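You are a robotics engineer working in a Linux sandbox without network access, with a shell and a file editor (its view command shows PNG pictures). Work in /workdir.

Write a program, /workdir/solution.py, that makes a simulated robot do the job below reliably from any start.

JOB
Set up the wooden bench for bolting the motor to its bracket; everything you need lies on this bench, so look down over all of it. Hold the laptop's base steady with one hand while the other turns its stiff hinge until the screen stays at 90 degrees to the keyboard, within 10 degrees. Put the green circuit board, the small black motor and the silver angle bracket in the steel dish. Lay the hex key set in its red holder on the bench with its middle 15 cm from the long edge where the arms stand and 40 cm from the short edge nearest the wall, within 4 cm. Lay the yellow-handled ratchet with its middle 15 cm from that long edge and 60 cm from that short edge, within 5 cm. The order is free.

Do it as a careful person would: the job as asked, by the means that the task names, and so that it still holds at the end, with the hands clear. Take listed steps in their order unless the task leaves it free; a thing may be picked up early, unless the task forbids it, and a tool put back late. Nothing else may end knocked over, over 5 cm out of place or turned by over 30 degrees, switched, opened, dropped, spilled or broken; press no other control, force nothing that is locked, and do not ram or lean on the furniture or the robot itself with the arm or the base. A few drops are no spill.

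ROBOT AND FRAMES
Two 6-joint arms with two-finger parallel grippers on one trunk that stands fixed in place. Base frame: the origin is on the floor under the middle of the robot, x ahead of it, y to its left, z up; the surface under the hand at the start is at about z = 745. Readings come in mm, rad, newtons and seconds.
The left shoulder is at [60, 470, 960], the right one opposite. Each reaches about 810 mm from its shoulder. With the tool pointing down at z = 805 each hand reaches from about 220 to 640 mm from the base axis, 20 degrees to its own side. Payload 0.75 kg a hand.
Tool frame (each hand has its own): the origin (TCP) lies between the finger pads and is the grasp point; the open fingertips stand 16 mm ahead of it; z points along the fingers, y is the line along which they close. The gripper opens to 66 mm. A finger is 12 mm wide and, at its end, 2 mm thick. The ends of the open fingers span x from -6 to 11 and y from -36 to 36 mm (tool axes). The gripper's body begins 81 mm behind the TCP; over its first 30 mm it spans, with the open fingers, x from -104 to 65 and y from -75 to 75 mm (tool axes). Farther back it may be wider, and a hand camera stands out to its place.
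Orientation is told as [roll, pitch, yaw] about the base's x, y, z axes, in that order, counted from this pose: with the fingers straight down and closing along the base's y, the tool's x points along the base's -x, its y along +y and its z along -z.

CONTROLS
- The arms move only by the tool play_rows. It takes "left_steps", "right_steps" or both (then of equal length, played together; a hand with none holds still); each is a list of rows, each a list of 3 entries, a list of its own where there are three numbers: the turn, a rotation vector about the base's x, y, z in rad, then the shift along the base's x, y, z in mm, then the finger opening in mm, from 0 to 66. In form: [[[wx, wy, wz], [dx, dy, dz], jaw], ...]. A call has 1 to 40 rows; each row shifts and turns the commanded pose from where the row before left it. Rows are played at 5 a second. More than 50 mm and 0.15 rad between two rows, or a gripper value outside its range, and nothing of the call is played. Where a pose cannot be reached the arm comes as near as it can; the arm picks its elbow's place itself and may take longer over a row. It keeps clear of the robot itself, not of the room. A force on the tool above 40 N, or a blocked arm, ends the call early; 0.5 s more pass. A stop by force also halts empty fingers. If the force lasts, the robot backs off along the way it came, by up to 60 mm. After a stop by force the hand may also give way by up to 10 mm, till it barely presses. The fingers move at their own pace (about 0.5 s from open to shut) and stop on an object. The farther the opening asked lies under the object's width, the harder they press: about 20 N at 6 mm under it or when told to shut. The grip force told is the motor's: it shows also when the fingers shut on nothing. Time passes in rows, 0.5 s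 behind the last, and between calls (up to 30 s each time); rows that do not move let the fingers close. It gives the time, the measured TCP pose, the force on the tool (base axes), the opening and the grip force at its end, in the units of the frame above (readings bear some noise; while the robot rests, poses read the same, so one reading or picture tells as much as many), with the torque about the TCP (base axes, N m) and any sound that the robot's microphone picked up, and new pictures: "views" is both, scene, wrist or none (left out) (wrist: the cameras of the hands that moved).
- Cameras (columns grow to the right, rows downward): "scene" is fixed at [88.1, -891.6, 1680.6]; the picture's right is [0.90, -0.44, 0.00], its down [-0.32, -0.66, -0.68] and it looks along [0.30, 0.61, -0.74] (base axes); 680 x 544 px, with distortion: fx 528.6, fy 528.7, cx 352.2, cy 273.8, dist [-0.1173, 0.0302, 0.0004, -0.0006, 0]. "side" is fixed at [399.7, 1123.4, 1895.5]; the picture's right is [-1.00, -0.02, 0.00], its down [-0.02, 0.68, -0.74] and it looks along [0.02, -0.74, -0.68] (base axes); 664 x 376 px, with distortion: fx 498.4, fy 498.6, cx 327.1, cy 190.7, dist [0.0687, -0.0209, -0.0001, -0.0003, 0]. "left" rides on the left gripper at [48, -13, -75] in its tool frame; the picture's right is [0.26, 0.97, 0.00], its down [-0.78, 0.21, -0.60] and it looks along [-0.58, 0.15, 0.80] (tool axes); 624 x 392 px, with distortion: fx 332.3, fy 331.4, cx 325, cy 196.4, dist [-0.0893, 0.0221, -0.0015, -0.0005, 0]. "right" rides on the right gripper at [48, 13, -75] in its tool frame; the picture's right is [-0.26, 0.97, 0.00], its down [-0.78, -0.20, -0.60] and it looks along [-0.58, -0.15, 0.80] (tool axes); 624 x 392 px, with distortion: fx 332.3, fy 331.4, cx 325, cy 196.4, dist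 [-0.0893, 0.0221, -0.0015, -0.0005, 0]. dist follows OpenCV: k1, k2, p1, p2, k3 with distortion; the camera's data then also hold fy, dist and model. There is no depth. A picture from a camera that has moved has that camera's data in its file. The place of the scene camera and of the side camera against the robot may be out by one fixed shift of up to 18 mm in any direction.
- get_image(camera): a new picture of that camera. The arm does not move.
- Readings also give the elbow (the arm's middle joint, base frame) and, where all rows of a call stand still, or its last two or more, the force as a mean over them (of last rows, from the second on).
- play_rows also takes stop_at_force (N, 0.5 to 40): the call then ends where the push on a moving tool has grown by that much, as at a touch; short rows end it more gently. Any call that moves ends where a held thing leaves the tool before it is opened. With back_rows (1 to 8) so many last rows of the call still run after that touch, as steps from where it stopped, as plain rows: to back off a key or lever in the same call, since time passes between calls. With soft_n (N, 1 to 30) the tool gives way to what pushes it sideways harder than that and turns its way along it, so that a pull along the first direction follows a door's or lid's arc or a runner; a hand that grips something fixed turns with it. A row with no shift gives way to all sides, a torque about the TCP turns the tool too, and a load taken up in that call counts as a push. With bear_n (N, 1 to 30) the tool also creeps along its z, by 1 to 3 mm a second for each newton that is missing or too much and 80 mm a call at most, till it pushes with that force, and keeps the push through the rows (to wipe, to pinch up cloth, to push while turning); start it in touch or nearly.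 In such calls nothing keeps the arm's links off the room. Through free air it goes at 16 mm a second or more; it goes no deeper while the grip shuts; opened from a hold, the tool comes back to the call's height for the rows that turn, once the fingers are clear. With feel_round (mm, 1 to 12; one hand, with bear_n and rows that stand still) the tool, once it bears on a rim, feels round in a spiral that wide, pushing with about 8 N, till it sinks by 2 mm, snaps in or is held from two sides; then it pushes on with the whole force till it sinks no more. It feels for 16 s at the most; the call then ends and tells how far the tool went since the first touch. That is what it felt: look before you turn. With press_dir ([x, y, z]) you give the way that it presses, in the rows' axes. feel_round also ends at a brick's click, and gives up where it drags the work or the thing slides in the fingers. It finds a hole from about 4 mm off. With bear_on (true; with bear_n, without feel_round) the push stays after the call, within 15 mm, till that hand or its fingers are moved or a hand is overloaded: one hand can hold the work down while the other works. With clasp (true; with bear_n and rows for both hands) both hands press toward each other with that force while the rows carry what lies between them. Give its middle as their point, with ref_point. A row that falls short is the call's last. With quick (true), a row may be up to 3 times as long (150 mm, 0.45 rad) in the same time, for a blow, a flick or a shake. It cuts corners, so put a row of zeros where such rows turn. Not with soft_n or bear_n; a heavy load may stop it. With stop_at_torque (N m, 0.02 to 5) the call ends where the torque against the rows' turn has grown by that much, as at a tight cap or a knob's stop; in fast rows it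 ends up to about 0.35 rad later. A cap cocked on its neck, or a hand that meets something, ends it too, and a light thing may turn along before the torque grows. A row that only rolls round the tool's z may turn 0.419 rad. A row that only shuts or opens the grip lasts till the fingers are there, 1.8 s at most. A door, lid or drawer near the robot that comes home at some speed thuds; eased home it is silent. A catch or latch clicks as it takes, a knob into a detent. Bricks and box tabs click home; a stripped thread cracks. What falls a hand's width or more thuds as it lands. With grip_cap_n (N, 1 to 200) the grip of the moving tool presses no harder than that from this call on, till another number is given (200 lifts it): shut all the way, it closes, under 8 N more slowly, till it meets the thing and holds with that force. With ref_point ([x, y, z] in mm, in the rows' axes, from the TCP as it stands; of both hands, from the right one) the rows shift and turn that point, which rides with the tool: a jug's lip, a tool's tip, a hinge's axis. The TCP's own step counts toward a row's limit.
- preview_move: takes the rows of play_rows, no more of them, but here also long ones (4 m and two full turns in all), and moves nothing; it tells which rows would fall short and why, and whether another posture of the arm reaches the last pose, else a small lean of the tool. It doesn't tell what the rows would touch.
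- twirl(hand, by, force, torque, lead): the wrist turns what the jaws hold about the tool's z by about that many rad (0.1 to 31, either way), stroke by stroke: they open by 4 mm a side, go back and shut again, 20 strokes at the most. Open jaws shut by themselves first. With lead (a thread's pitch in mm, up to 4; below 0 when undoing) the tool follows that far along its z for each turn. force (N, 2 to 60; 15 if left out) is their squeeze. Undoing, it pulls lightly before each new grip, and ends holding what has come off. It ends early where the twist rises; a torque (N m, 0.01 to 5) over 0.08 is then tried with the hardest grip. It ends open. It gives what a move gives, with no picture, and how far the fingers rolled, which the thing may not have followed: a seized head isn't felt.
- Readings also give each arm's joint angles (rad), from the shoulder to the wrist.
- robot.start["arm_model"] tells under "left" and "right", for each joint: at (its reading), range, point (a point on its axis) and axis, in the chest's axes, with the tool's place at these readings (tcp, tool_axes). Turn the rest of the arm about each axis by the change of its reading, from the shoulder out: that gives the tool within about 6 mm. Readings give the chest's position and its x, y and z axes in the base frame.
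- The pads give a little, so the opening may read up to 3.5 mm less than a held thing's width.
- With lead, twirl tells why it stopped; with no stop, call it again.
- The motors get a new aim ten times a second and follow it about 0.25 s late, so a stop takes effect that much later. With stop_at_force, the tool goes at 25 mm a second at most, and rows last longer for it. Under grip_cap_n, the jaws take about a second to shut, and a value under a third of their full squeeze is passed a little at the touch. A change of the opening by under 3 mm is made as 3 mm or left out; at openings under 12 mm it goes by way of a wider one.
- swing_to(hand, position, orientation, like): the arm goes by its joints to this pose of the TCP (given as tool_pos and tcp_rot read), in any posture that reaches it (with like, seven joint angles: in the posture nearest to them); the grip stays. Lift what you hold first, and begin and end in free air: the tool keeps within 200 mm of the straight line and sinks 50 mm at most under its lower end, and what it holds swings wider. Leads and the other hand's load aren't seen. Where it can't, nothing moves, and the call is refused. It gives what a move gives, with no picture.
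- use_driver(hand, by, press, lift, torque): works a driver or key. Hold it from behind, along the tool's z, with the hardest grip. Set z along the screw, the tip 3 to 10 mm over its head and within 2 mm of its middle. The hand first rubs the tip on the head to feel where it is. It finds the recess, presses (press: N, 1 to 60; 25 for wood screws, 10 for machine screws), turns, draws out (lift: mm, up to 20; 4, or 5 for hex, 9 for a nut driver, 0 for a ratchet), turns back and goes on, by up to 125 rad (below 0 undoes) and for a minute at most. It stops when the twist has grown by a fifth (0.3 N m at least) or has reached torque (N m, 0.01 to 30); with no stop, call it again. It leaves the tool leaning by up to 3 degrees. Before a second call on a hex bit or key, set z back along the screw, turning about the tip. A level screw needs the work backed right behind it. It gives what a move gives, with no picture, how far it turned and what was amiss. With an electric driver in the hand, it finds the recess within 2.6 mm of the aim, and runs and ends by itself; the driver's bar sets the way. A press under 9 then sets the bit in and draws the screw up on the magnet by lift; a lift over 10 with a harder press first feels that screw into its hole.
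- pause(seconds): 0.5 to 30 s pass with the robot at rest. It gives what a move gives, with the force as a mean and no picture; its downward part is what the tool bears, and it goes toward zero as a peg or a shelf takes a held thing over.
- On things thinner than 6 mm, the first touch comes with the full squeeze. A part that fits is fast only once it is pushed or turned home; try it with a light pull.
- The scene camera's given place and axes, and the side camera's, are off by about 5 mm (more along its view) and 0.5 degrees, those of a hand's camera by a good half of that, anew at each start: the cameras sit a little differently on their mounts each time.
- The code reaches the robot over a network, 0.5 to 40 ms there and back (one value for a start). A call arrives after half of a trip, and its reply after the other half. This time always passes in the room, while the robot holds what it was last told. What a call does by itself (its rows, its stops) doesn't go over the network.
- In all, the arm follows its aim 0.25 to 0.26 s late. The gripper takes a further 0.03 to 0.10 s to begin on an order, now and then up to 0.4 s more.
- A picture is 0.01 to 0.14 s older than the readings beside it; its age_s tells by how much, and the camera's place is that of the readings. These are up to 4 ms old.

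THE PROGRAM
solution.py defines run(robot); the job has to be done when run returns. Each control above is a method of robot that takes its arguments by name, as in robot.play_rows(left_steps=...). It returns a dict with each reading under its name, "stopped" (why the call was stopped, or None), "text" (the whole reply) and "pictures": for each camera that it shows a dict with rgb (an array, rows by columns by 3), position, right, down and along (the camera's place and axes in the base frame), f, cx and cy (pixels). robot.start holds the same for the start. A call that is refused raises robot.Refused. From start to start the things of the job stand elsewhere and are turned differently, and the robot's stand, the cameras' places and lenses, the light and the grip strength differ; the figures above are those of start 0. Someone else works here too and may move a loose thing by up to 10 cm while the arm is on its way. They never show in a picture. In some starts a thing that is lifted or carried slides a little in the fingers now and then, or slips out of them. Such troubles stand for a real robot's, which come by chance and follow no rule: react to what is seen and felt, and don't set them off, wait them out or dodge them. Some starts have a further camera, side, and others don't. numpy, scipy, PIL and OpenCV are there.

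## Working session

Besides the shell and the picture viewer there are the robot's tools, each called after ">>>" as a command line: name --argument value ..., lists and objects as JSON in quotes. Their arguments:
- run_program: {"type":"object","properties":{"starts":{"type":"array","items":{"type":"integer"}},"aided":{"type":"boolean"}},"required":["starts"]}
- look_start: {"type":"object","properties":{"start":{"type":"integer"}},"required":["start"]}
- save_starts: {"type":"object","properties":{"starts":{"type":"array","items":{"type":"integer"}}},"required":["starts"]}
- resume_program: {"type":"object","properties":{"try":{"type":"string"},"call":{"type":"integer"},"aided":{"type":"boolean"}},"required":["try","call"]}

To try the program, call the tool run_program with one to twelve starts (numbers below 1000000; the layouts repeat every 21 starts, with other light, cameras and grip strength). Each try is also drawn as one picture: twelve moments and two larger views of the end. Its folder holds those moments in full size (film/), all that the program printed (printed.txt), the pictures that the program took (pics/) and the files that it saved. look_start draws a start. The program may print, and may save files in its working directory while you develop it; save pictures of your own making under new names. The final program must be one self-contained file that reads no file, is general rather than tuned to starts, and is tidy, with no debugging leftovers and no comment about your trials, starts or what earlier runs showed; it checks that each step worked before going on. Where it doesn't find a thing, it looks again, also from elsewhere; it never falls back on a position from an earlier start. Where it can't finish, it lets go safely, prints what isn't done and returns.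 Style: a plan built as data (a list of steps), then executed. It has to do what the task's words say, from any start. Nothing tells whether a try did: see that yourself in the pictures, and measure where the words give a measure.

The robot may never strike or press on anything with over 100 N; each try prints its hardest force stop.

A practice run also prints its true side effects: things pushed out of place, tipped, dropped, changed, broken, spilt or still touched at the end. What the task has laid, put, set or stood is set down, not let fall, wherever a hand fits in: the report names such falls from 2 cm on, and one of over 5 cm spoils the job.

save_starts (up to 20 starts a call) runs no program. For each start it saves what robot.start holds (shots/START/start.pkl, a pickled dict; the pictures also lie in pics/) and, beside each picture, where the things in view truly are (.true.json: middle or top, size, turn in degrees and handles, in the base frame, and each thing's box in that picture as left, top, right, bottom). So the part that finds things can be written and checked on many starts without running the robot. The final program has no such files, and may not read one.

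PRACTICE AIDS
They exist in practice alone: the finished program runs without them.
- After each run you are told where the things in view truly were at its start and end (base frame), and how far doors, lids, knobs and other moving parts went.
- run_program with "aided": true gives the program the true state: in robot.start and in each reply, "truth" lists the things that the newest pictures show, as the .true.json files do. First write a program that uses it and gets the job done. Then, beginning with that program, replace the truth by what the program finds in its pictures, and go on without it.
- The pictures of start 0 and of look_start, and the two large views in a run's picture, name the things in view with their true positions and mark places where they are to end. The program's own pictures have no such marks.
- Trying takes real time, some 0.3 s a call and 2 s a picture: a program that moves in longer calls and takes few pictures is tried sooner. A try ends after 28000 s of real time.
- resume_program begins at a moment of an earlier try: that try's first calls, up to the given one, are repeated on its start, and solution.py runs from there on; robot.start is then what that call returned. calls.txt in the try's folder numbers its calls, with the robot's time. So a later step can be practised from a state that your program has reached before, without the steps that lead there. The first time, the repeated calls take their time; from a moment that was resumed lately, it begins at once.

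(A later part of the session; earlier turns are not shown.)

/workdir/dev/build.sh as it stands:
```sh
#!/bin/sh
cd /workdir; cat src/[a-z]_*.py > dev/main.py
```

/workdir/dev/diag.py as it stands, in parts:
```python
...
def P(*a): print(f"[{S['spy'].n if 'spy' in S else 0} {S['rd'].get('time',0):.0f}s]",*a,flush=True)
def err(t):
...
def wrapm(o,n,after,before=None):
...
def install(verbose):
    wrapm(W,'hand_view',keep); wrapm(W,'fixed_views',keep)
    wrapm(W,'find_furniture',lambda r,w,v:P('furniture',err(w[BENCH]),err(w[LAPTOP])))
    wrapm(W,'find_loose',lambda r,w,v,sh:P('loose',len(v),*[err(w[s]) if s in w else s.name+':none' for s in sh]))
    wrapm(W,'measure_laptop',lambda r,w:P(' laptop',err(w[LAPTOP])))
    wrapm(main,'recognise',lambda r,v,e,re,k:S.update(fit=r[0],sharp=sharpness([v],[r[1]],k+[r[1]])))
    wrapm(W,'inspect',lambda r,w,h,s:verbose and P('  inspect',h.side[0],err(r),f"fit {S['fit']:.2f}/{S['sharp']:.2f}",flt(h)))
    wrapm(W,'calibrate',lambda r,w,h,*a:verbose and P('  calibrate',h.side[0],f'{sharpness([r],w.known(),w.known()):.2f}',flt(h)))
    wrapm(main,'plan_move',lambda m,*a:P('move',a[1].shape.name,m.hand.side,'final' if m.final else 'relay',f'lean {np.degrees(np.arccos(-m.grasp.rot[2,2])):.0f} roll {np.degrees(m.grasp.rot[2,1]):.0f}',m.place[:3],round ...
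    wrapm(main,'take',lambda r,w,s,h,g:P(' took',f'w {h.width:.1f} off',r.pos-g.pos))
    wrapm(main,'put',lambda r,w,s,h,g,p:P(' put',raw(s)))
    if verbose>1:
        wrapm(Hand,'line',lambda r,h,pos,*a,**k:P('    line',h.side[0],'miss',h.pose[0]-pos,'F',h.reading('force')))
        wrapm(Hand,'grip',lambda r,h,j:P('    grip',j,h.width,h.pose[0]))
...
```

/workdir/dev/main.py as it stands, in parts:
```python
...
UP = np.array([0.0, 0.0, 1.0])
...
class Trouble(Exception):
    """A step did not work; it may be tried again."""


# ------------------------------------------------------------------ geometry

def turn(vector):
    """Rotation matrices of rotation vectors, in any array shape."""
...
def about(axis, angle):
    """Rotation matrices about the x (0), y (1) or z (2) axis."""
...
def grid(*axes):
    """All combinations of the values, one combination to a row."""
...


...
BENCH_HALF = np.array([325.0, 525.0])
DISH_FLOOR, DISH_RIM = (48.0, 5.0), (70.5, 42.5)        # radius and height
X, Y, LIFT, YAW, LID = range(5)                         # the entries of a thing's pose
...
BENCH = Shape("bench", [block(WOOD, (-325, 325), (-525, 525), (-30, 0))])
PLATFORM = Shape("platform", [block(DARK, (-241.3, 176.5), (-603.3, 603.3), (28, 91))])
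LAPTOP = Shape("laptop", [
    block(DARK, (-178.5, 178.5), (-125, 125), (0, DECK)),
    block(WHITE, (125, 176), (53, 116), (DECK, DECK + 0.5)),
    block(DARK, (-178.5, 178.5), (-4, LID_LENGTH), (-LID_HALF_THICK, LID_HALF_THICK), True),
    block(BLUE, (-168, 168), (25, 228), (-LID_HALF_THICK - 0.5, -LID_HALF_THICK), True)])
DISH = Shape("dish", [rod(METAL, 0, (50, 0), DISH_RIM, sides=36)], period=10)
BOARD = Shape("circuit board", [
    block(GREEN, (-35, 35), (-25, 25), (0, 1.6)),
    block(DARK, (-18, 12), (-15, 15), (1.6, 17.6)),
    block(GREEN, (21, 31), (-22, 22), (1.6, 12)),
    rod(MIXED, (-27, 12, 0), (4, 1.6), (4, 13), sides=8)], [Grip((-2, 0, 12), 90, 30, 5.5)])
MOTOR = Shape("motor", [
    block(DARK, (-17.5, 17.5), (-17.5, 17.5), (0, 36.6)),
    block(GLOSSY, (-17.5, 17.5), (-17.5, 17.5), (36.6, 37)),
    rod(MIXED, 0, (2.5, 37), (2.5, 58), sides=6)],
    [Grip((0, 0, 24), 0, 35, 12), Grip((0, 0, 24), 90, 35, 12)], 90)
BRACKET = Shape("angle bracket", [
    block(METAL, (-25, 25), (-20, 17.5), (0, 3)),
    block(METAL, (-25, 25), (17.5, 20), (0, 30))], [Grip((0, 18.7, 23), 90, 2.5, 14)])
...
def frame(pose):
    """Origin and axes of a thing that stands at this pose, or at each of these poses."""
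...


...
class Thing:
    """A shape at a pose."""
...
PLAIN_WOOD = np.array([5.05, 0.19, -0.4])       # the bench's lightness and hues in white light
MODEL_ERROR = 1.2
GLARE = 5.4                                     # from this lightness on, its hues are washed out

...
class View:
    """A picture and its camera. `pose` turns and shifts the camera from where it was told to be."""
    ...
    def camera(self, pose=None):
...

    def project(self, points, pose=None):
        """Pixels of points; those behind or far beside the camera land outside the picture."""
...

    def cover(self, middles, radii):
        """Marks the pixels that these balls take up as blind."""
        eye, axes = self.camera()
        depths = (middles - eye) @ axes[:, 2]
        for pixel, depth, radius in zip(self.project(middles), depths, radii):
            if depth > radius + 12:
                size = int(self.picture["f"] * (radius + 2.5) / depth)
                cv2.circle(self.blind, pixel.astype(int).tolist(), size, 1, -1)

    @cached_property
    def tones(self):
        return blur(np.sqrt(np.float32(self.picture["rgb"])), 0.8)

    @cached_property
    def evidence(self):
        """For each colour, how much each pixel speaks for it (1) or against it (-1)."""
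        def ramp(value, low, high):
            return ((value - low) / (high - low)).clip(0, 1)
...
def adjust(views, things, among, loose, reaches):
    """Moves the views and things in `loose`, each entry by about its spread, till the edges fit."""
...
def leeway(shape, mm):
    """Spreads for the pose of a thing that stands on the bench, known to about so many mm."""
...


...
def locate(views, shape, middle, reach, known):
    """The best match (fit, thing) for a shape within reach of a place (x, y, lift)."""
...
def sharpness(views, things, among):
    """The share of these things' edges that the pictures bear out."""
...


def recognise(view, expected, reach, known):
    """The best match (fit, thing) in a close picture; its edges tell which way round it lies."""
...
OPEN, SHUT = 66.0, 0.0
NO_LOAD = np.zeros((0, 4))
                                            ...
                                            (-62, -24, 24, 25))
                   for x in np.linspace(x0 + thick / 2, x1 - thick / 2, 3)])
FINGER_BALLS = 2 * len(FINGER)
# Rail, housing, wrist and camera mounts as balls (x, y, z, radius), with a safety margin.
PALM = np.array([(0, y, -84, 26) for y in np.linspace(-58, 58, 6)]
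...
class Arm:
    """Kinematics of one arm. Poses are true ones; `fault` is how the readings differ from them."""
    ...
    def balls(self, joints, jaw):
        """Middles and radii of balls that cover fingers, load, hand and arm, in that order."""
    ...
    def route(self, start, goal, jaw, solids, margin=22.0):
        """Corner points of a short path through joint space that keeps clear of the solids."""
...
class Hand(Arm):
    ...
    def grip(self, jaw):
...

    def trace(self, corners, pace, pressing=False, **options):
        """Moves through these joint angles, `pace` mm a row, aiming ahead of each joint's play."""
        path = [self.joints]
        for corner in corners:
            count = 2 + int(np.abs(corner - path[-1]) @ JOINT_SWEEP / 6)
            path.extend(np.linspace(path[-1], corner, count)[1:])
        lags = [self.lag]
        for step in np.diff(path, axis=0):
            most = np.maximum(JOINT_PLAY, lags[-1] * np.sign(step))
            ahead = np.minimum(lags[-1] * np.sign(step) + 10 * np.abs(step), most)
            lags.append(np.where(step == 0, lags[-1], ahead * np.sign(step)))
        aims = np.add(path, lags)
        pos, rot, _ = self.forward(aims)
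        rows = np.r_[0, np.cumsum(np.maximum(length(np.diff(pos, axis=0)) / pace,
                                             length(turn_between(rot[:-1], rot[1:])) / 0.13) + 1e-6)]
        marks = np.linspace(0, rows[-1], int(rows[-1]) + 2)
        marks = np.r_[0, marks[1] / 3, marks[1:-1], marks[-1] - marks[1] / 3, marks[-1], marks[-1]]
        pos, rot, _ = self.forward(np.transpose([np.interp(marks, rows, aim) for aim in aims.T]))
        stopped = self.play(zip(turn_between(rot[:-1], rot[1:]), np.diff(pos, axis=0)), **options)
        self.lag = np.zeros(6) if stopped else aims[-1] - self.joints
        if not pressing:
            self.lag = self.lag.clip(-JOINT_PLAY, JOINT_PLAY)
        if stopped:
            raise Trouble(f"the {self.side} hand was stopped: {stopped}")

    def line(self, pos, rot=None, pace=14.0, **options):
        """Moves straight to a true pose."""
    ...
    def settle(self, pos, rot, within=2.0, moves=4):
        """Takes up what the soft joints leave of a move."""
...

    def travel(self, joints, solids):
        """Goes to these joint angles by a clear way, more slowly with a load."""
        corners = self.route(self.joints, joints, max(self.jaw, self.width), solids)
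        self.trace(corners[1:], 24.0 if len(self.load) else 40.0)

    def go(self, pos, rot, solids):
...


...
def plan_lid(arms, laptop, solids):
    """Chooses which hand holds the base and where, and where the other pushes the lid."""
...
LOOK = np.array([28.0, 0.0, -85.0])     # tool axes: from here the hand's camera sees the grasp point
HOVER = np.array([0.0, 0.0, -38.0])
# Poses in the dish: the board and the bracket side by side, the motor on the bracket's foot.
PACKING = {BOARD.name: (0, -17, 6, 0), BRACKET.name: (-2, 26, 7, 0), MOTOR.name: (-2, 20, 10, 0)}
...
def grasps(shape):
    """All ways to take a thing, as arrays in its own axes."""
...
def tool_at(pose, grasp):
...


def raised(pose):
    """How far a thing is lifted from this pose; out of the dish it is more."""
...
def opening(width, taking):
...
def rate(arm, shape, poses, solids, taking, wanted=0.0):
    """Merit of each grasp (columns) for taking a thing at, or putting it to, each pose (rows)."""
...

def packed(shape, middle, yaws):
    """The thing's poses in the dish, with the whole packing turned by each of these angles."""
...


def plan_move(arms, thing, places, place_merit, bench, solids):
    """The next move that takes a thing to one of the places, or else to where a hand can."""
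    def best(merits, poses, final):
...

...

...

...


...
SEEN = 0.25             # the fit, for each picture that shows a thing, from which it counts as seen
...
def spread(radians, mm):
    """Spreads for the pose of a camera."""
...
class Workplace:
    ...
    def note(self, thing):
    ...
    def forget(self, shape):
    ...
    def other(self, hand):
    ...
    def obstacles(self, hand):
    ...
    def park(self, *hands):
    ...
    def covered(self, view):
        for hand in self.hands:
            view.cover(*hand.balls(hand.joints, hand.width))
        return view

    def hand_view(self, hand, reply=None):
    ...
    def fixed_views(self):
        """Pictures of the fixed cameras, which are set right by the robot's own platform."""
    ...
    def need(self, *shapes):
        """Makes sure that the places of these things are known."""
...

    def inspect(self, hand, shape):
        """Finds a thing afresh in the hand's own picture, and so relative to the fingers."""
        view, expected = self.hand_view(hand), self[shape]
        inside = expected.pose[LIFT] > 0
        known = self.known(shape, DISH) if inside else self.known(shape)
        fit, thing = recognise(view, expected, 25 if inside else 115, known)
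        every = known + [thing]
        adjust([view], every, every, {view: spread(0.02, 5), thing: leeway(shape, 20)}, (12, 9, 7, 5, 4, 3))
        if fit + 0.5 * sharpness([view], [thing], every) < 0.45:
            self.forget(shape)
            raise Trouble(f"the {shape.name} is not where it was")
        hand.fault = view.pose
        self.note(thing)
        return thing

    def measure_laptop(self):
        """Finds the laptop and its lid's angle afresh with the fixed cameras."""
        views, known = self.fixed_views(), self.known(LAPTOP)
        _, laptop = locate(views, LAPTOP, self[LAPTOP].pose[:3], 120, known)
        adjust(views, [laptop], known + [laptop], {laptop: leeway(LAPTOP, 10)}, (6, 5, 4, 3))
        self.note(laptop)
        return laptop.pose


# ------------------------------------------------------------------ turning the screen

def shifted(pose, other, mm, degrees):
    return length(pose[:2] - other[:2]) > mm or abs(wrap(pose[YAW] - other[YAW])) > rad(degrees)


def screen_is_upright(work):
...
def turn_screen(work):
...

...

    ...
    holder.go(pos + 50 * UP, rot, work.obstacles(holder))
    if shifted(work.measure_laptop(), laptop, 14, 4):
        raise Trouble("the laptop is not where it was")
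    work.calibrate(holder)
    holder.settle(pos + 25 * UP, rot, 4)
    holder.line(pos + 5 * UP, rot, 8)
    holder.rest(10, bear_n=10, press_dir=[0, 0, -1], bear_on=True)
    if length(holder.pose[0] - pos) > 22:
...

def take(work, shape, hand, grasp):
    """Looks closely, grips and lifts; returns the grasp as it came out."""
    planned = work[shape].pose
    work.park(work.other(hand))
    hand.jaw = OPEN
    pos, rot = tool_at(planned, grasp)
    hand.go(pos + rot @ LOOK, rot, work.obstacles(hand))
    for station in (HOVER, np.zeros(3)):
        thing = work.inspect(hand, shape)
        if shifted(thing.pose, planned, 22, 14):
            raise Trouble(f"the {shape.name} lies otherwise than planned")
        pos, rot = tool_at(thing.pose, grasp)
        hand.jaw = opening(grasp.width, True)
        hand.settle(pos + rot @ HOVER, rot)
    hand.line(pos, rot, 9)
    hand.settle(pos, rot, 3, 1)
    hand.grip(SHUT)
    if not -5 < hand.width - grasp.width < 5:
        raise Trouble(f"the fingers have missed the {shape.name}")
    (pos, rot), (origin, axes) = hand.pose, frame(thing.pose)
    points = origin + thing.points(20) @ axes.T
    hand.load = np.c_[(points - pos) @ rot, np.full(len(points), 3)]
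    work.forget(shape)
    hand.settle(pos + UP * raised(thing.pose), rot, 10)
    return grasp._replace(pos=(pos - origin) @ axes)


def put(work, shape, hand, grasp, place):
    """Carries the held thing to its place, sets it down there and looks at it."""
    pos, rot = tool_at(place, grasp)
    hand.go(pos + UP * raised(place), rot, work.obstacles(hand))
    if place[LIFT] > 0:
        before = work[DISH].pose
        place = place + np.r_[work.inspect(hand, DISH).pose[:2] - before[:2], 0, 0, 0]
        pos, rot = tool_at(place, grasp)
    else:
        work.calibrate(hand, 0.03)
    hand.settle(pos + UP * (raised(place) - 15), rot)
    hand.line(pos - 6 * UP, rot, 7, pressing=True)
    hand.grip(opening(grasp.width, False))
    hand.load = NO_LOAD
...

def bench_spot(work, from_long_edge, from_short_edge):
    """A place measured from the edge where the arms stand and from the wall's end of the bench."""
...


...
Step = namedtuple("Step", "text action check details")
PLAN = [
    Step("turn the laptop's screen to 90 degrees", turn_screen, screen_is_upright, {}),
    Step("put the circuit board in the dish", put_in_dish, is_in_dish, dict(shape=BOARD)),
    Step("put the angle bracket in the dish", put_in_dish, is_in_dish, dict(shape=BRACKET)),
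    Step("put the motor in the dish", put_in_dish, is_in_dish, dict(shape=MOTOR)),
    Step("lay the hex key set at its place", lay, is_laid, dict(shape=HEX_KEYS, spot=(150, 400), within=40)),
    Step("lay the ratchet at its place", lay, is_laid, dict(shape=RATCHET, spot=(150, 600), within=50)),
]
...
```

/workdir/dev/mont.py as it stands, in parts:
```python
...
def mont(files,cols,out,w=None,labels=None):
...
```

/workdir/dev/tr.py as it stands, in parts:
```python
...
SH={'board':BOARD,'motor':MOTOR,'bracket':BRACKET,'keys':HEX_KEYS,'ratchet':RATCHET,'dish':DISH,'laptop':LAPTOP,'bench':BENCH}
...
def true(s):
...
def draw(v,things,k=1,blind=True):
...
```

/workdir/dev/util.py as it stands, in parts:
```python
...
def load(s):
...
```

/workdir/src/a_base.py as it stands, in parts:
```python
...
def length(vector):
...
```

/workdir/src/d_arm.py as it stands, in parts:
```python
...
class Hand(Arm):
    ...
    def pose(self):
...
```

```bash
cd /workdir; head -135 runs/014_start4/printed.txt | cut -c1-130
```

```text
[4 9s] furniture ben:0,-0,-0° lap:1,-1,-0°,lid130/130
[6 27s]   calibrate l 0.81 fault [-0.3  1.2 -1.4] [-0.3  0.5  0.2]
[9 37s]   calibrate r 0.49 fault [ 1.  -2.6  1.2] [5.1 2.8 3.2]
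[9 37s] loose 4 dis:-0,1,0° key:-2,2,-1° boa:-0,-0,-1° rat:-0,-3,-1° mot:-0,-3,9° bra:-0,-2,0°
[13 56s]  laptop lap:2,-1,-0°,lid130/130
[14 56s]   calibrate l 0.44 fault [ 0.6  1.  -0.4] [-2.2  2.3 -0.3]
[15 68s]     line l miss [-1.2  1.1 -9.7] F [-12.8  11.4   4. ]
[16 69s]     line l miss [-0.  -0.4 -5.8] F [-6.2  4.2 -2.4]
[17 70s]     line l miss [ -3.5   2.3 -11.5] F [ 13.8 -11.9  -7.9]
[18 72s]     line l miss [ 3.9 -1.1  4.3] F [ 11.3 -12.2  -7. ]
[19 74s]     line l miss [ 0.8 -2.2 12.2] F [ 4.  -2.6  4.2]
[24 90s]  laptop lap:1,-2,-0°,lid96/95
[27 102s]  laptop lap:1,-2,-0°,lid88/87
[28 114s]     line r miss [ -1.6   0.4 -21.2] F [31.8  0.8 -5.6]
[29 115s]     line r miss [-0.4 -0.3 -4.9] F [-1.6  0.7 -7.8]
[31 123s]     line l miss [ -4.5   3.5 -22.1] F [ 0.6 -2.3 -8.9]
[32 124s]     line l miss [-1.2  2.8 -5.6] F [ 16.2 -16.6  -6. ]
[35 129s]  laptop lap:1,-2,-0°,lid87/87
[35 129s] move circuit board left final lean 14 roll 0 [543.1 270.5   6. ] 195
[37 143s]   inspect l boa:-3,0,1° fit 0.87/0.75 fault [ 0.3  1.5 -1. ] [-1.3  1.7 -0.3]
[38 146s]     line l miss [-0.9  2.1 -8.6] F [-6.5  9.4  4. ]
[39 148s]     line l miss [-0.8  0.5 -5.7] F [ 5.9 -6.8 -4.2]
[40 149s]     line l miss [-3.6  3.6 -6.6] F [ 7.5 -9.1 -6.4]
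[41 150s]     line l miss [ 1.8 -1.1  2.4] F [-2.2  2.  -7.7]
[42 150s]   inspect l boa:-5,-1,1° fit 0.86/0.71 fault [-0.1  1.5 -0.7] [-2.   0.7  0.4]
[43 152s]     line l miss [0.2 0.8 2.2] F [ 15.6 -18.4  -3.6]
[44 154s]     line l miss [ 0.9 -0.4  3.7] F [-9.9 12.6 -0.8]
[45 155s]     line l miss [-0.1 -1.4  4.1] F [-3.5  4.2  2. ]
[46 156s]     line l miss [-0.3 -0.4  1.8] F [-8.6 10.2  2.7]
[47 158s]     line l miss [-2.6  1.9 -0.4] F [ 3.3 -2.6  4.3]
[48 160s]     line l miss [-1.5  2.3 -1.8] F [-11.7  15.3   3.2]
[49 161s]     grip 0.0 28.8 [363.3  82.2 764.4]
[50 163s]     line l miss [-0.   1.6 -5.5] F [-1.   0.9 -8. ]
[50 163s]  took w 28.8 off [-2.5  0.8 -1.9]
[52 168s]   inspect l dis:-0,2,0° fit 0.29/0.05 fault [ 0.1  1.6 -0.7] [-2.1  0.9 -4.7]
[53 170s]     line l miss [0.3 0.9 1. ] F [17.  -8.6 -6.2]
[54 173s]     line l miss [-1.1 -1.   6.4] F [-14.3   7.8   6.3]
[55 174s]     grip 39 38.9 [544.7 269.7 770.4]
[56 177s]     line l miss [-3.4  1.9  1. ] F [ 9.5 -4.  -7.2]
[57 179s]     line l miss [ 2.2 -0.1  3.8] F [-1.5 -0.5 -8. ]
[58 180s]     grip 66.0 65.9 [554.4 273.1 864.8]
[59 180s]   inspect l boa:-1,3,0° fit 0.55/0.48 fault [ 0.3  1.7 -0.7] [-2.3  1.7 -2.9]
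[59 180s]  put ([541.0, 266.0, 758.0], -167.0, 0, [749.0, 767.0])
[59 180s] move angle bracket right relay lean 0 roll 0 [315. -25.   0.] 90
[62 189s]   inspect r bra:4,-5,2° fit 0.80/0.59 fault [ 1.2 -2.5  1. ] [0.2 1.8 3.4]
[63 192s]     line r miss [-3.6 -2.3 -6.4] F [-11.9 -12.9   5.5]
[64 194s]     line r miss [-0.4 -0.1 -5.7] F [ 0.6  1.4 -4.6]
[65 195s]     line r miss [-1.3 -2.8 -4. ] F [12.3 13.7 -7.2]
[66 196s]     line r miss [-1.  -0.9 -0.5] F [ 8.7  7.9 -6.6]
[67 196s]   inspect r bra:5,-6,2° fit 0.76/0.51 fault [ 1.1 -2.7  0.7] [-0.1  0.4  4.6]
[68 199s]     line r miss [ 0.7 -1.7  4.6] F [-7.7 -6.2  5.1]
[69 201s]     line r miss [-2.2 -0.7 -0.3] F [-9.6 -9.6  4.8]
[70 202s]     grip 0.0 1.8 [ 375.7 -163.2  774.7]
[71 204s]     line r miss [-0.9 -1.  -5.3] F [ -2.4  -2.2 -10.4]
[71 204s]  took w 1.8 off [-0.8  1.8 -0.3]
[73 207s]   calibrate r 0.46 fault [ 2.9 -2.   1.1] [0.  3.  4.2]
[74 209s]     line r miss [-1.2 -1.  -0.8] F [2.1 2.  4.6]
[75 211s]     line r miss [1.8 0.5 5. ] F [ -9.7 -16.1  10.2]
[76 212s]     grip 11.5 11.9 [296.8 -25.3 769.9]
[77 214s]     line r miss [-0.2 -2.4 -3.2] F [ -1.7  -1.5 -10.6]
[78 216s]     line r miss [-0.4  1.   3.2] F [10.3 19.7 -5. ]
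[79 219s]     grip 66.0 65.9 [293.8 -52.8 863. ]
[80 219s]   inspect r bra:1,-6,0° fit 0.87/0.51 fault [ 2.9 -2.7 -0.8] [-2.5  5.4  2.6]
[80 219s]  put ([311.0, -18.0, 760.0], 88.0, 0, [745.0, 775.0])
[80 219s] move angle bracket left final lean 14 roll 0 [555.6 230.3   7. ] 193
[83 227s]   inspect l bra:-2,2,1° fit 0.70/0.62 fault [-0.6  1.1 -1.2] [-0.4  3.  -0.7]
[84 230s]     line l miss [ 0.9  0.5 -8.9] F [-5.4 12.8  4.3]
[85 231s]     line l miss [ -1.    3.4 -10.9] F [  6.8 -10.9  -5.2]
[86 232s]     line l miss [-2.1  0.9 -5.9] F [ 4.4 -8.2 -6.8]
[87 234s]     line l miss [ 0.4 -2.9  4. ] F [-1.1 -0.7 -7.2]
[88 234s]   inspect l bra:-1,-2,-0° fit 0.74/0.67 fault [-1.   1.4 -1.3] [2.8 3.8 0. ]
[89 236s]     line l miss [ 0.  -0.6  1.3] F [  7.  -11.2  -1.4]
[90 238s]     line l miss [ 0.4 -3.3  7.4] F [-4.8 11.1  4.2]
[91 240s]     line l miss [ 0.  -1.4  0. ] F [-6.1 13.4  2.6]
[92 241s]     grip 0.0 1.8 [291.3 -18.4 776.2]
[93 243s]     line l miss [ 1.1 -0.8 -3.3] F [-1.1  0.1 -8.9]
[93 243s]  took w 1.8 off [-1.5 -0.3 -0.1]
[95 248s]   inspect l dis:4,1,0° fit 0.40/0.80 fault [ 0.2  1.5 -1.1] [ 1.1  6.9 -0.4]
[96 250s]     line l miss [ 0.6  1.1 -4.8] F [ 2.1 -2.2  4.8]
[97 252s]     line l miss [ -2.1   2.1 -10. ] F [ 14.6 -10.1  -3.2]
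[98 253s]     line l miss [ 0.5 -0.4 -2.3] F [ 2.6 -1.7 -7. ]
[99 254s]     line l miss [1.9 1.  1.9] F [ 18.4 -12.5  -5.1]
[100 258s]     line l miss [ 0.3  1.6 10.7] F [-1.1  1.3  8.1]
[101 259s]     grip 11.5 11.9 [560.5 217.2 788. ]
[102 262s]     line l miss [-1.4 -1.8  3.4] F [-0.1  0.9 -7.7]
[103 264s]     line l miss [ 0.4 -0.3  4.3] F [14.8 -9.8 -4.6]
[104 265s]     grip 66.0 65.9 [514.1 204.3 863.6]
[105 265s]   inspect l bra:-13,-21,147°!! fit 0.83/0.26 fault [ 0.1  1.5 -1.2] [-2.8  7.6 -0.2]
[105 265s]  put ([557.0, 233.0, 769.0], -166.0, 1, [753.0, 785.0])
[105 265s] move motor right relay lean 0 roll 0 [315. -50.   0.] 90
[108 277s]   inspect r mot:1,-6,-1° fit 0.81/0.47 fault [ 2.5 -2.7 -0.8] [-2.7  3.6  4.9]
[109 280s]     line r miss [ 1.  -0.8 -2.6] F [-10.9  -7.1   3.8]
[110 282s]     line r miss [-2.1 -0.7 -4.4] F [13.   8.6 -5.1]
[111 283s]     line r miss [ 0.6 -0.2 -1. ] F [ -3.7  -1.  -10. ]
[112 283s]   inspect r mot:2,-10,-1° fit 0.79/0.40 fault [ 2.3 -2.7 -0.8] [-2.9  2.4  5.3]
[113 285s]     line r miss [1.9 1.2 1.5] F [14.3  9.5 -6.3]
[114 286s]     line r miss [-1.8 -1.2  0.2] F [11.5  7.1 -5.9]
[115 288s]     line r miss [2.1 1.5 2.4] F [-3.6 -3.3  3.3]
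[116 289s]     line r miss [-1.4 -1.7  0.7] F [2.4 2.2 3.8]
[117 291s]     line r miss [-1.4 -0.1  1.9] F [2.1 1.  6.4]
[118 293s]     grip 0.0 33.5 [ 375.9 -273.9  774.4]
[119 295s]     line r miss [-2.7 -2.7 -4.1] F [ -1.3  -1.7 -13.2]
[119 295s]  took w 33.5 off [-0.6  1.1  1.4]
[121 299s]   calibrate r 0.42 fault [ 3.8 -2.  -1.1] [-3.5  3.8  2.9]
[122 300s]     line r miss [-1.  -0.5 -0.3] F [2.9 4.1 3.4]
[123 303s]     line r miss [-0.8 -1.1  3.3] F [1.8 3.1 8.7]
[124 304s]     grip 44 43.6 [313.7 -51.4 768.9]
[125 306s]     line r miss [-0.9 -0.5 -1.5] F [ -1.2  -1.2 -10.2]
[126 308s]     line r miss [0.5 2.3 4.6] F [10.3 20.4 -4.6]
[127 310s]     grip 66.0 65.5 [286.1 -48.2 864.1]
[128 310s]   inspect r mot:3,-8,0° fit 0.83/0.65 fault [ 3.9 -2.2 -0.7] [-1.7  3.   2.2]
[128 310s]  put ([306.0, -43.0, 774.0], -90.0, 0, [745.0, 803.0])
[128 310s] move motor left final lean 18 roll 12 [555.1 239.1  10. ] 193
[131 318s]   inspect l mot:-1,5,2° fit 0.71/0.49 fault [-0.2  1.5 -0.9] [-2.1  6.8 -0.6]
[132 321s]     line l miss [-0.7  0.9 -8.1] F [-5.5 13.   3.7]
[133 322s]     line l miss [ -1.    3.5 -12.4] F [  6.5 -15.3  -5.3]
[134 324s]     line l miss [ 0.  -2.2  0.6] F [  5.5 -13.   -5.6]
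[135 325s]     line l miss [-1.   0.7 -0.1] F [  6.1 -17.5  -6. ]
[136 325s]   inspect l mot:-0,0,3° fit 0.69/0.40 fault [ 0.   1.4 -0.8] [-2.   6.6 -1.5]
[137 328s]     line l miss [ 2.8 -2.1  5.5] F [-5.2 12.9  1.9]
[138 329s]     line l miss [-0.3  0.8  1.3] F [ 1.4 -1.3  3.8]
[139 331s]     line l miss [ 1.1 -1.   0.9] F [-4.8 12.5  4.6]
[140 332s]     grip 0.0 33.8 [306.1 -42.7 779.1]
[141 335s]     line l miss [-0.2  1.9 -9. ] F [  1.1  -2.4 -10.3]
[141 335s]  took w 33.8 off [-2.3 -2.1  1.5]
[143 339s]   inspect l dis:-2,2,0° fit 0.29/0.58 fault [ 0.5  1.7 -0.9] [-2.7  8.4 -2.2]
[144 342s]     line l miss [ 1.4 -0.2  0. ] F [13.  -9.7 -2.4]
[145 345s]     line l miss [ 0.2  0.3 11.9] F [-1.2 -1.  14.1]
[146 347s]     grip 44 43.6 [551.9 238.5 794.9]
[147 349s]     line l miss [-1.7 -1.9 -0.8] F [-0.7  0.2 -7.9]
[148 351s]     line l miss [-1.6  0.4 -1. ] F [ 16.4 -12.8  -4.3]
[149 353s]     grip 66.0 65.5 [507.5 211.6 862.4]
[150 353s]   inspect l mot:33,0,-22°!! fit 0.41/0.07 fault [ 0.4  2.  -0.9] [-0.8  5.7 -1.2]
[150 353s]  put ([546.0, 222.0, 786.0], 16.0, 16, [753.0, 820.0])
[150 353s] move hex key set left final lean 18 roll 12 [350.2  49.9   0. ] 315
```

```bash
cd /workdir; export OMP_NUM_THREADS=1 OPENBLAS_NUM_THREADS=1; cat > dev/sh.py <<'E'
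"""sh.py RUN n n ... : draws the views logged at these call counts with the state that followed"""
from tr import *
BY={sh.name:sh for sh in [*SH.values(),PLATFORM]}
def getview(l,after=True):
    v=View(l['pic'],l['pivot'],l['plane'],l['after'] if after else l['pose']); v.blind=l['blind']; return v
def things(l): return [Thing(BY[n] if isinstance(n,str) else n,p) for n,p in l['things'].values()]
if __name__=='__main__':
    ims=[];lab=[]; L=None
    for a in sys.argv[1:]:
        if '_' in a: L=pickle.load(open(f'runs/{a}/log.pkl','rb')); continue
        for i,l in enumerate(L):
            if l['n']==int(a):
                nx=L[min(i+1,len(L)-1)]; th={t.shape.name:t for t in things(l)}; th.update({t.shape.name:t for t in things(nx) if t.shape.name not in th or length(t.pose[:2]-th[t.shape.name].pose[:2])<40})
                ims.append(draw(getview(l),list(th.values()),2)); lab.append(a)
    mont(ims,3 if len(ims)>4 else 2,'dev/m.png',624,lab)
E
python dev/sh.py 014_start4 52 59 95 105 143 150 161 169 182
```

```text
(no output)
```

View /workdir/dev/m.png

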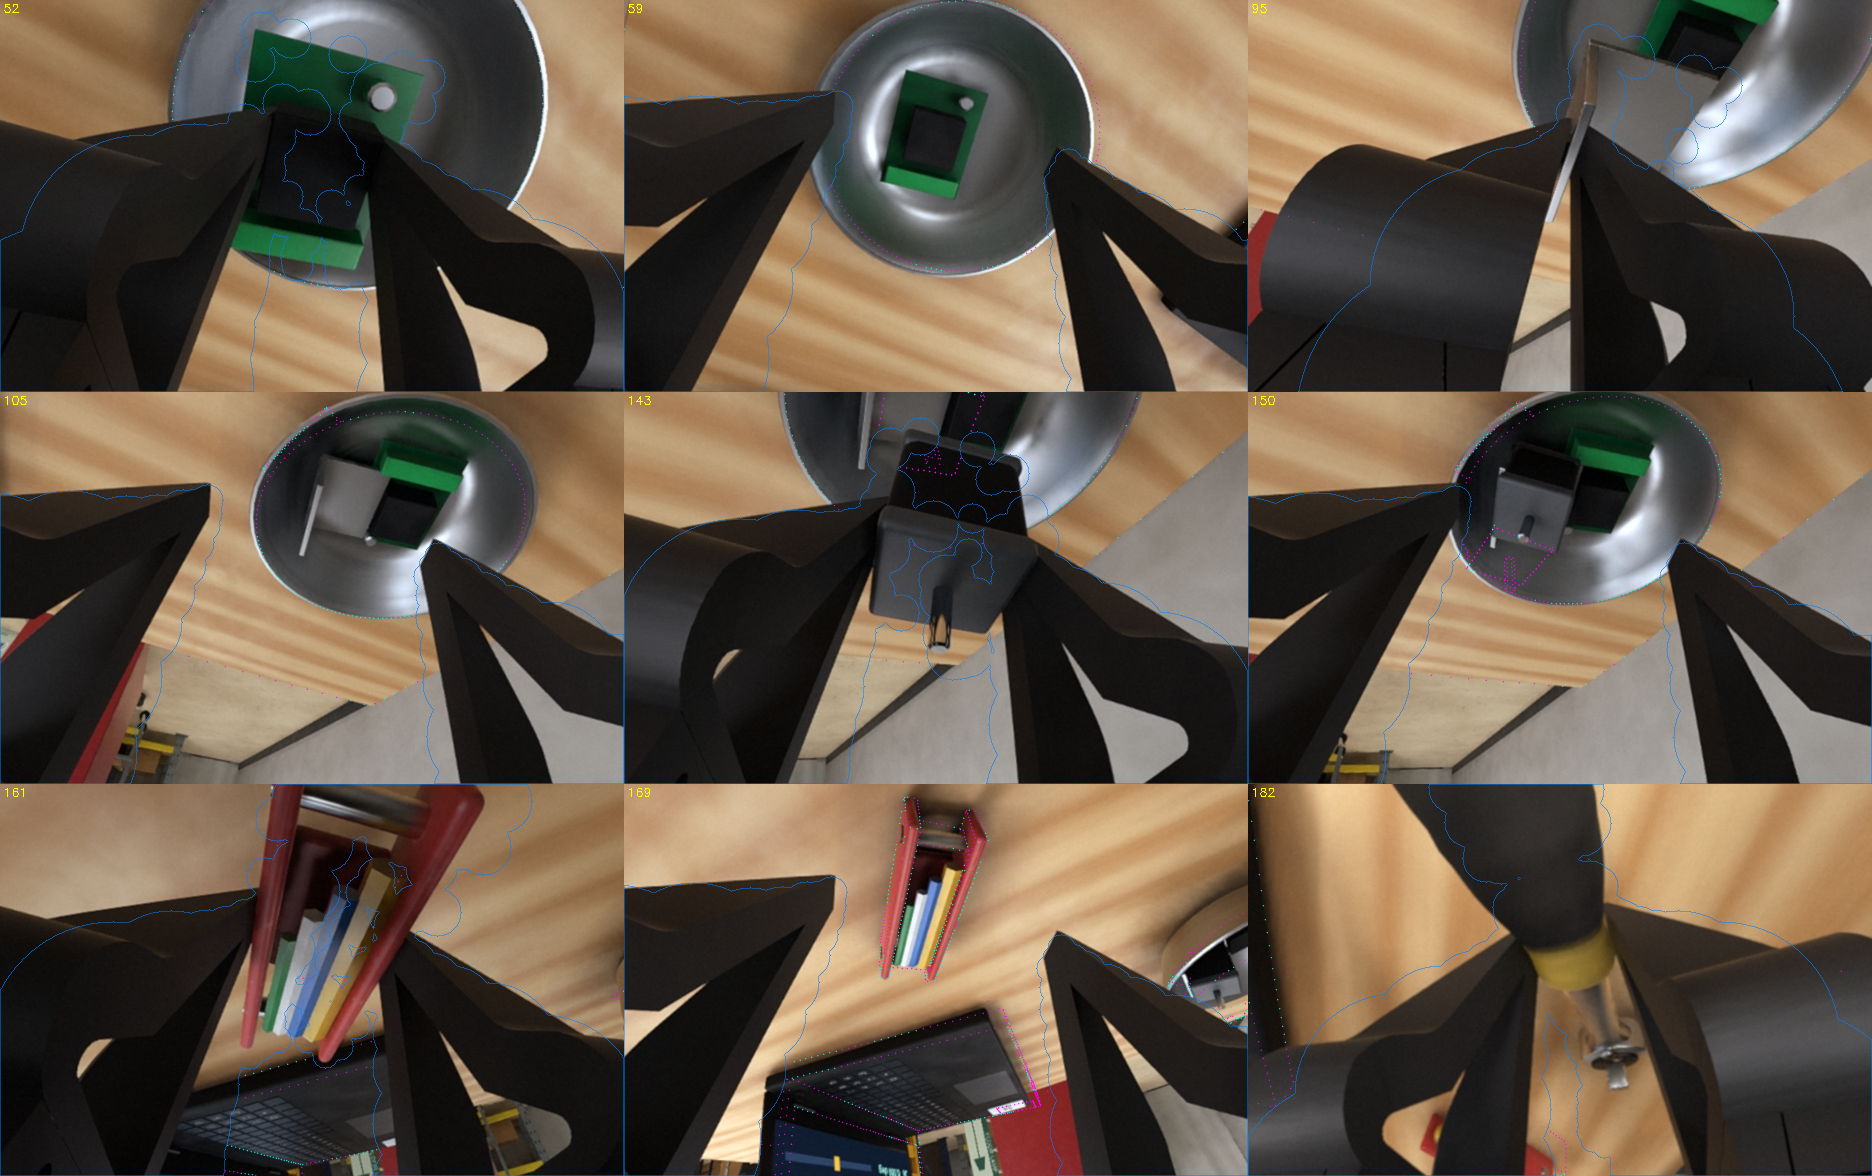

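```bash
cd /workdir; export OMP_NUM_THREADS=1 OPENBLAS_NUM_THREADS=1; python - <<'E'
def edit(p,*pairs):
    s=open(p).read()
    for a,b in pairs:
        if isinstance(a,tuple):
            i=s.index(a[0]); j=s.index(a[1],i) if a[1] else len(s); s=s[:i]+b+s[j:]
        else:
            assert a in s,a; s=s.replace(a,b)
    open(p,'w').write(s)
open('dev/ed.py','w').write('''def edit(p,*pairs):
    p='/workdir/src/'+p+'.py'; s=open(p).read()
    for a,b in pairs:
        if isinstance(a,tuple):
            i=s.index(a[0]); j=s.index(a[1],i) if a[1] else len(s); s=s[:i]+b+s[j:]
        else:
            assert a in s,a; s=s.replace(a,b)
    open(p,'w').write(s)
''')
import sys; sys.path.insert(0,'dev')
from ed import edit
edit('c_view',(("    def cover(","    @cached_property"),'''    def cover(self, middles, radii, joined=False):
        """Marks the pixels that these balls take up, or the hull of them all, as blind."""
        eye, axes = self.camera()
        ahead = (middles - eye) @ axes[:, 2] > radii + 12
        skins = self.project(middles[ahead, None] + (radii[ahead, None, None] + 2) * BALL)
        for skin in [skins.reshape(-1, 2)] if joined and ahead.any() else skins:
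            cv2.fillConvexPoly(self.blind, cv2.convexHull(np.int32(skin)), 1)

'''),("MODEL_ERROR = 1.2\n","MODEL_ERROR = 1.2                               # mm by which the shapes differ from the things\nBALL = np.array([way / length(way) for way in grid(*[(-1, 0, 1)] * 3) if way.any()])\n"))
edit('d_arm',("""                   for x in np.linspace(x0 + thick / 2, x1 - thick / 2, 3)])
""","""                   for x in np.linspace(x0 + thick / 2, x1 - thick / 2, 3)]
                  + [(x, 28, -66, 15) for x in (-8, 0, 8)])
"""),
(("    def travel(","    def go("),'''    def approach(self, pos, rot, offsets, pace=10.0):
        """Closes in by stages, each of which takes up the last one's miss without turning back."""
        for offset in offsets:
            self.line(pos + offset, rot, pace)

    def lower(self, pos, rot):
        """Lowers the load to this pose, and on till something bears it."""
        for depth in (5, 11, 17):
            self.line(pos - depth * UP, rot, 7, pressing=True)
            if self.pose[0][2] > pos[2] - depth + 4:
                return

    def travel(self, joints, solids):
        """Goes to these joint angles by a clear way; with a load, or after a stop, more slowly."""
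        def attempt(pace):
            self.trace(self.route(self.joints, joints, max(self.jaw, self.width), solids)[1:], pace)

        try:
            attempt(26.0 if len(self.load) else 42.0)
        except Stopped:
            attempt(14.0)

'''),
('''            raise Trouble(f"the {self.side} hand was stopped: {stopped}")''','''            raise Stopped(f"the {self.side} hand was stopped: {stopped}")'''))
edit('a_base',('''    """A step did not work; it may be tried again."""
''','''    """A step did not work; it may be tried again."""


class Stopped(Trouble):
    """A move was ended early."""
'''))
edit('g_world',('''            view.cover(*hand.balls(hand.joints, hand.width))
''','''            middles, radii = hand.balls(hand.joints, hand.width)
            load = slice(FINGER_BALLS, FINGER_BALLS + len(hand.load))
            view.cover(middles, radii)
            view.cover(middles[load], radii[load], joined=True)
'''),
(("    def inspect(","    def measure_laptop"),'''    def inspect(self, hand, shape):
        """Finds a thing afresh in the hand's own picture, and so relative to the fingers."""
        view, expected = self.hand_view(hand), self[shape]
        known = [thing for thing in self.known(shape) if thing.pose[LIFT] == 0]
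        fit, thing = recognise(view, expected, 115, known)
        off = thing.pose[:3] - expected.pose[:3]
        if length(off) < 22:        # more likely the hand is out than the thing has moved
            thing.pose[:3] -= 0.7 * off
            view.pose[3:] -= 0.7 * off @ view.plane
        every = known + [thing]
        loose = {view: spread(0.02, 5), thing: leeway(shape, 5 if length(off) < 22 else 20)}
        adjust([view], every, every, loose, (12, 9, 7, 5, 4, 3))
        if fit + 0.5 * sharpness([view], [thing], every) < (0.2 if len(hand.load) else 0.45):
            self.forget(shape)
            raise Trouble(f"the {shape.name} is not where it was")
        hand.fault = view.pose
        self.note(thing)
        return view

    def measure(self, shape):
        """Finds a thing afresh near its last place with the fixed cameras; returns its pose."""
        views, known = self.fixed_views(), self.known(shape)
        fit, thing = locate(views, shape, self[shape].pose[:3], 120, known)
        adjust(views, [thing], known + [thing], {thing: leeway(shape, 10)}, (6, 5, 4, 3))
        if fit > SEEN:
            self.note(thing)
        return self[shape].pose


'''),(("    def measure_laptop",None),""))
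edit('f_moves',(("# Poses in the dish","Grasp = "),"\n"),(("def packed(","def plan_move"),'''def packed(shape, middle, board):
    """Poses in the dish: the motor beside the board, the bracket on the board's heat sink."""
    origin, axes = frame(board)
    aside = (np.r_[middle, 0] - origin) @ axes[:, 1]
    side, yaws = np.copysign(1, aside), np.arange(4) * np.pi / 2
    if shape is MOTOR:
        spots = np.tile([-1.5, side * np.clip(abs(aside) + 28, 35, 44), 0], (4, 1))
    else:
        spots = [-3, -6 * side, HEAT_SINK_TOP] - about(2, yaws) @ BRACKET_BALANCE
    return np.c_[board[:3] + spots @ axes.T, board[YAW] + yaws, 0 * yaws]


'''))
edit('b_shapes',("DISH_FLOOR, DISH_RIM = (48.0, 5.0)","HEAT_SINK_TOP, BRACKET_BALANCE = 17.6, np.array([0.0, 6.7, 0.0])\nDISH_FLOOR, DISH_RIM = (51.0, 4.0)"),("(-15, 15), (1.6, 17.6))","(-15, 15), (1.6, HEAT_SINK_TOP))"))
edit('h_skills',("work.measure_laptop()","work.measure(LAPTOP)"),
('''    holder.settle(pos + 25 * UP, rot, 4)
    holder.line(pos + 5 * UP, rot, 8)
''','''    holder.approach(pos, rot, np.outer([28, 8], UP))
'''),
(("def take(","def bench_spot"),'''def take(work, shape, hand, grasp):
    """Looks closely, grips and lifts; returns the grasp as it came out."""
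    def look():
        work.inspect(hand, shape)
        if shifted(work[shape].pose, planned, 22, 14):
            raise Trouble(f"the {shape.name} lies otherwise than planned")
        return tool_at(work[shape].pose, grasp)

    planned = work[shape].pose
    work.park(work.other(hand))
    hand.jaw = OPEN
    pos, rot = tool_at(planned, grasp)
    hand.go(pos + rot @ LOOK, rot, work.obstacles(hand))
    pos, rot = look()
    hand.jaw = opening(grasp.width, True)
    hand.line(pos + rot @ HOVER * 1.15, rot)
    pos, rot = look()
    hand.approach(pos, rot, np.outer([0.55, 0.2, 0], rot @ HOVER))
    hand.grip(SHUT)
    if not -5 < hand.width - grasp.width < 5 or hand.width < 0.6:
        raise Trouble(f"the fingers have missed the {shape.name}")
    thing = work[shape]
    (pos, rot), (origin, axes) = hand.pose, frame(thing.pose)
    points = origin + thing.points(20) @ axes.T
    hand.load = np.c_[(points - pos) @ rot, np.full(len(points), 3)]
    work.forget(shape)
    hand.settle(pos + UP * raised(thing.pose), rot, 12)
    return grasp._replace(pos=(pos - origin) @ axes)


def put(work, shape, hand, grasp, place):
    """Carries the held thing to its place, sets it down there and looks at it."""
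    pos, rot = tool_at(place, grasp)
    hand.go(pos + UP * raised(place), rot, work.obstacles(hand))
    if place[LIFT] > 0:
        before = work[DISH].pose
        work.inspect(hand, DISH)
        place = place + np.r_[work[DISH].pose[:2] - before[:2], 0, 0, 0]
        pos, rot = tool_at(place, grasp)
    hand.approach(pos, rot, np.outer([0.6, 0.25], UP * raised(place)))
    hand.lower(pos, rot)
    hand.grip(opening(grasp.width, False))
    hand.load = NO_LOAD
    work.note(Thing(shape, place))
    hand.settle(hand.pose[0] + rot @ HOVER, rot, 15)
    hand.line(pos + rot @ LOOK, rot)
    hand.grip(OPEN)
    if place[LIFT] == 0:
        work.inspect(hand, shape)
    else:
        view = work.inspect(hand, DISH)
        fit, board = recognise(view, work[BOARD], 30, [])
        if shape is BOARD:
            work.note(board)


def move_thing(work, shape, places, merit):
    """Takes a thing to the best of these places, or one leg of the way."""
    move = plan_move(work.hands, work[shape], places, merit, work[BENCH], work.solids(shape, BENCH))
    grasp = take(work, shape, move.hand, move.grasp)
    put(work, shape, move.hand, grasp, move.place)


def is_in_dish(work, shape):
    return shape in work and DISH in work and length(work[shape].pose[:2] - work[DISH].pose[:2]) < 50


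def put_in_dish(work, shape):
    work.need(shape, DISH)
    middle = work[DISH].pose[:2]
    yaws = np.arange(24) * np.pi / 12
    boards = np.c_[about(2, yaws) @ [0, -16, DISH_FLOOR[1]] + np.r_[middle, 0], yaws, 0 * yaws]
    boards = np.vstack([boards, boards + np.pi * np.eye(5)[YAW]])
    if shape is BOARD:
        solids = work.solids(BENCH, BOARD, BRACKET, MOTOR)
        merit = [max(-60, *(rate(hand, MOTOR, packed(MOTOR, middle, board)[:2], solids, False).max()
                            for hand in work.hands)) for board in boards[:24]]
        move_thing(work, shape, boards, np.tile(merit, 2))
    else:
        places = packed(shape, middle, work[BOARD].pose if is_in_dish(work, BOARD) else boards[0])
        move_thing(work, shape, places, np.zeros(len(places)))


'''))
edit('i_plan',('''    Step("put the angle bracket in the dish", put_in_dish, is_in_dish, dict(shape=BRACKET)),
    Step("put the motor in the dish", put_in_dish, is_in_dish, dict(shape=MOTOR)),
''','''    Step("put the motor in the dish", put_in_dish, is_in_dish, dict(shape=MOTOR)),
    Step("put the angle bracket in the dish", put_in_dish, is_in_dish, dict(shape=BRACKET)),
'''))
s=open('dev/diag.py').read()
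s=s.replace("wrapm(W,'measure_laptop',lambda r,w:P(' laptop',err(w[LAPTOP])))","wrapm(W,'measure',lambda r,w,s:P(' measure',err(w[s])))").replace("h.side[0],err(r),","h.side[0],err(w[s]),")
open('dev/diag.py','w').write(s)
E
sh dev/build.sh
cat > dev/p2.py <<'E'
"""offline plan test through the real skill functions"""
from tr import *
import main,time
class FW(Workplace):
    def __init__(s,T): s.hands=[Arm('left'),Arm('right')]; s.things={t.shape.name:t for t in T.values()}
out=[]
def fake(work,shape,places,merit):
    so=work.solids(shape,BENCH); th=work[shape]; m=plan_move(work.hands,th,places,merit,work[BENCH],so)
    G=grasps(shape); c=np.abs(G.rot-m.grasp.rot).sum((1,2)).argmin()
    a=rate(m.hand,shape,th.pose[None],so,True)[0,c]; b=rate(m.hand,shape,m.place[None],so,False)[0,c]
    out.append(f"{shape.name.split()[-1][:3]}:{m.hand.side[0].upper()}{np.degrees(np.arccos(-m.grasp.rot[2,2])):.0f}{'r' if abs(m.grasp.rot[2,1])>.05 else ''}({a:.0f},{b:.0f})"); th.pose=m.place.copy()
main.move_thing=fake
for s in map(int,sys.argv[1:]):
    T=true(s); w=FW(T); out.clear(); t0=time.time()
    try: plan_lid(w.hands,w[LAPTOP].pose,w.solids(LAPTOP,BENCH))
    except Trouble: out.append('LIDFAIL')
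    T['laptop'].pose[LID]=np.pi/2
    for st in PLAN[1:]:
        for _ in range(3):
            if st.check(w,**st.details): break
            try: st.action(w,**st.details)
            except Trouble: out.append('FAIL '+st.details['shape'].name); break
    print(s,*out,f'{time.time()-t0:.0f}s',flush=True)
E
python dev/p2.py 0 1 2 3 4 5 6 7 8 9 10 > /tmp/a.txt & python dev/p2.py 11 12 13 14 15 16 17 18 19 20 > /tmp/b.txt; wait; cat /tmp/a.txt /tmp/b.txt
```

```text
0 boa:L0(-2,-10) mot:R14(-2,-2) mot:L14(-3,-9) bra:L29r(-36,-23) set:L14(-2,-2) rat:R0(-2,-2) 26s
1 boa:L0(-2,-11) mot:R14(-2,-2) mot:L14(-2,-9) bra:R14(-2,-2) bra:L0(-2,-10) set:L0(-2,-2) rat:R0(-2,-2) 27s
2 boa:R0(-2,-2) boa:L14(-5,-11) mot:R0(-3,-2) mot:L27(-4,-11) bra:R14(-5,-2) bra:L27(-4,-11) set:R14(-3,-2) rat:R0(-2,-2) 22s
3 boa:L0(-2,-10) mot:R40(-10,-6) mot:L14(-2,-9) bra:L40(-7,-13) set:L14(-2,-2) rat:R0(-2,-2) 21s
4 boa:L0(-2,-11) mot:R0(-2,-2) mot:L0(-2,-11) bra:R0(-2,-2) bra:L0(-2,-10) set:L29r(-31,-16) rat:R0(-2,-2) 22s
5 boa:L0(-2,-11) mot:L27(-11,-16) bra:L14(-2,-10) set:L14(-3,-2) rat:R0(-2,-2) 22s
6 boa:L0(-12,-10) mot:L14(-4,-9) bra:L14(-2,-10) set:L14(-2,-2) rat:R14(-3,-2) 25s
7 boa:L14(-3,-10) mot:R0(-2,-2) mot:L14(-2,-9) bra:R0(-2,-2) bra:L14(-2,-10) set:L0(-2,-2) rat:R14(-3,-2) 25s
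8 boa:L14(-4,-10) mot:R14(-2,-2) mot:L14(-3,-9) bra:R0(-2,-2) bra:L14(-3,-10) set:L14(-2,-3) rat:R14(-2,-2) 25s
9 boa:L0(-2,-11) mot:L27(-5,-12) bra:L14(-5,-10) set:L14(-3,-2) rat:R0(-2,-2) 23s
10 boa:L27(-11,-23) mot:R27(-7,-3) mot:L14(-2,-10) bra:R0(-2,-2) bra:L0(-2,-10) set:L14(-2,-2) rat:R14(-2,-2) 32s
11 boa:L0(-2,-11) mot:R14(-2,-2) mot:L14(-2,-9) bra:R27(-11,-3) bra:L14(-3,-10) set:L0(-2,-2) rat:R14(-2,-2) 29s
12 boa:L14(-2,-10) mot:R27(-4,-3) mot:L14(-2,-10) bra:R0(-2,-2) bra:L0(-2,-10) set:L0(-2,-2) rat:R27(-9,-3) 32s
13 boa:L14(-3,-11) mot:R0(-2,-2) mot:L14(-2,-9) bra:R0(-2,-2) bra:L0(-2,-10) set:L0(-2,-2) rat:R0(-2,-2) 24s
14 boa:L14(-3,-11) mot:R14(-2,-3) mot:L14(-2,-9) bra:L14(-3,-10) set:L29r(-18,-16) rat:R0(-2,-2) 24s
15 boa:R18r(-18,-16) boa:L27(-3,-23) mot:R0(-2,-2) mot:L27(-4,-20) bra:L27(-4,-11) set:R41r(-34,-18) rat:R0(-2,-2) 20s
16 boa:L0(-2,-11) mot:R0(-2,-2) mot:L14(-2,-9) bra:L14(-2,-10) set:L27(-11,-3) rat:R0(-2,-2) 29s
17 LIDFAIL boa:L27(-6,-29) mot:L14(-7,-19) bra:L14(-3,-10) set:L14(-4,-2) rat:R28r(-29,-28) 19s
18 boa:L0(-11,-11) mot:L27(-12,-11) bra:L27(-4,-11) set:L0(-2,-2) rat:R0(-2,-2) 25s
19 boa:L14(-2,-11) mot:R0(-2,-2) mot:L14(-3,-9) bra:L27(-5,-15) set:L27(-27,-5) rat:R0(-2,-2) 22s
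20 LIDFAIL boa:L0(-2,-11) mot:R14(-3,-2) mot:L14(-2,-9) bra:R0(-2,-2) bra:L0(-2,-10) set:L0(-2,-2) rat:R0(-2,-2) 27s
```

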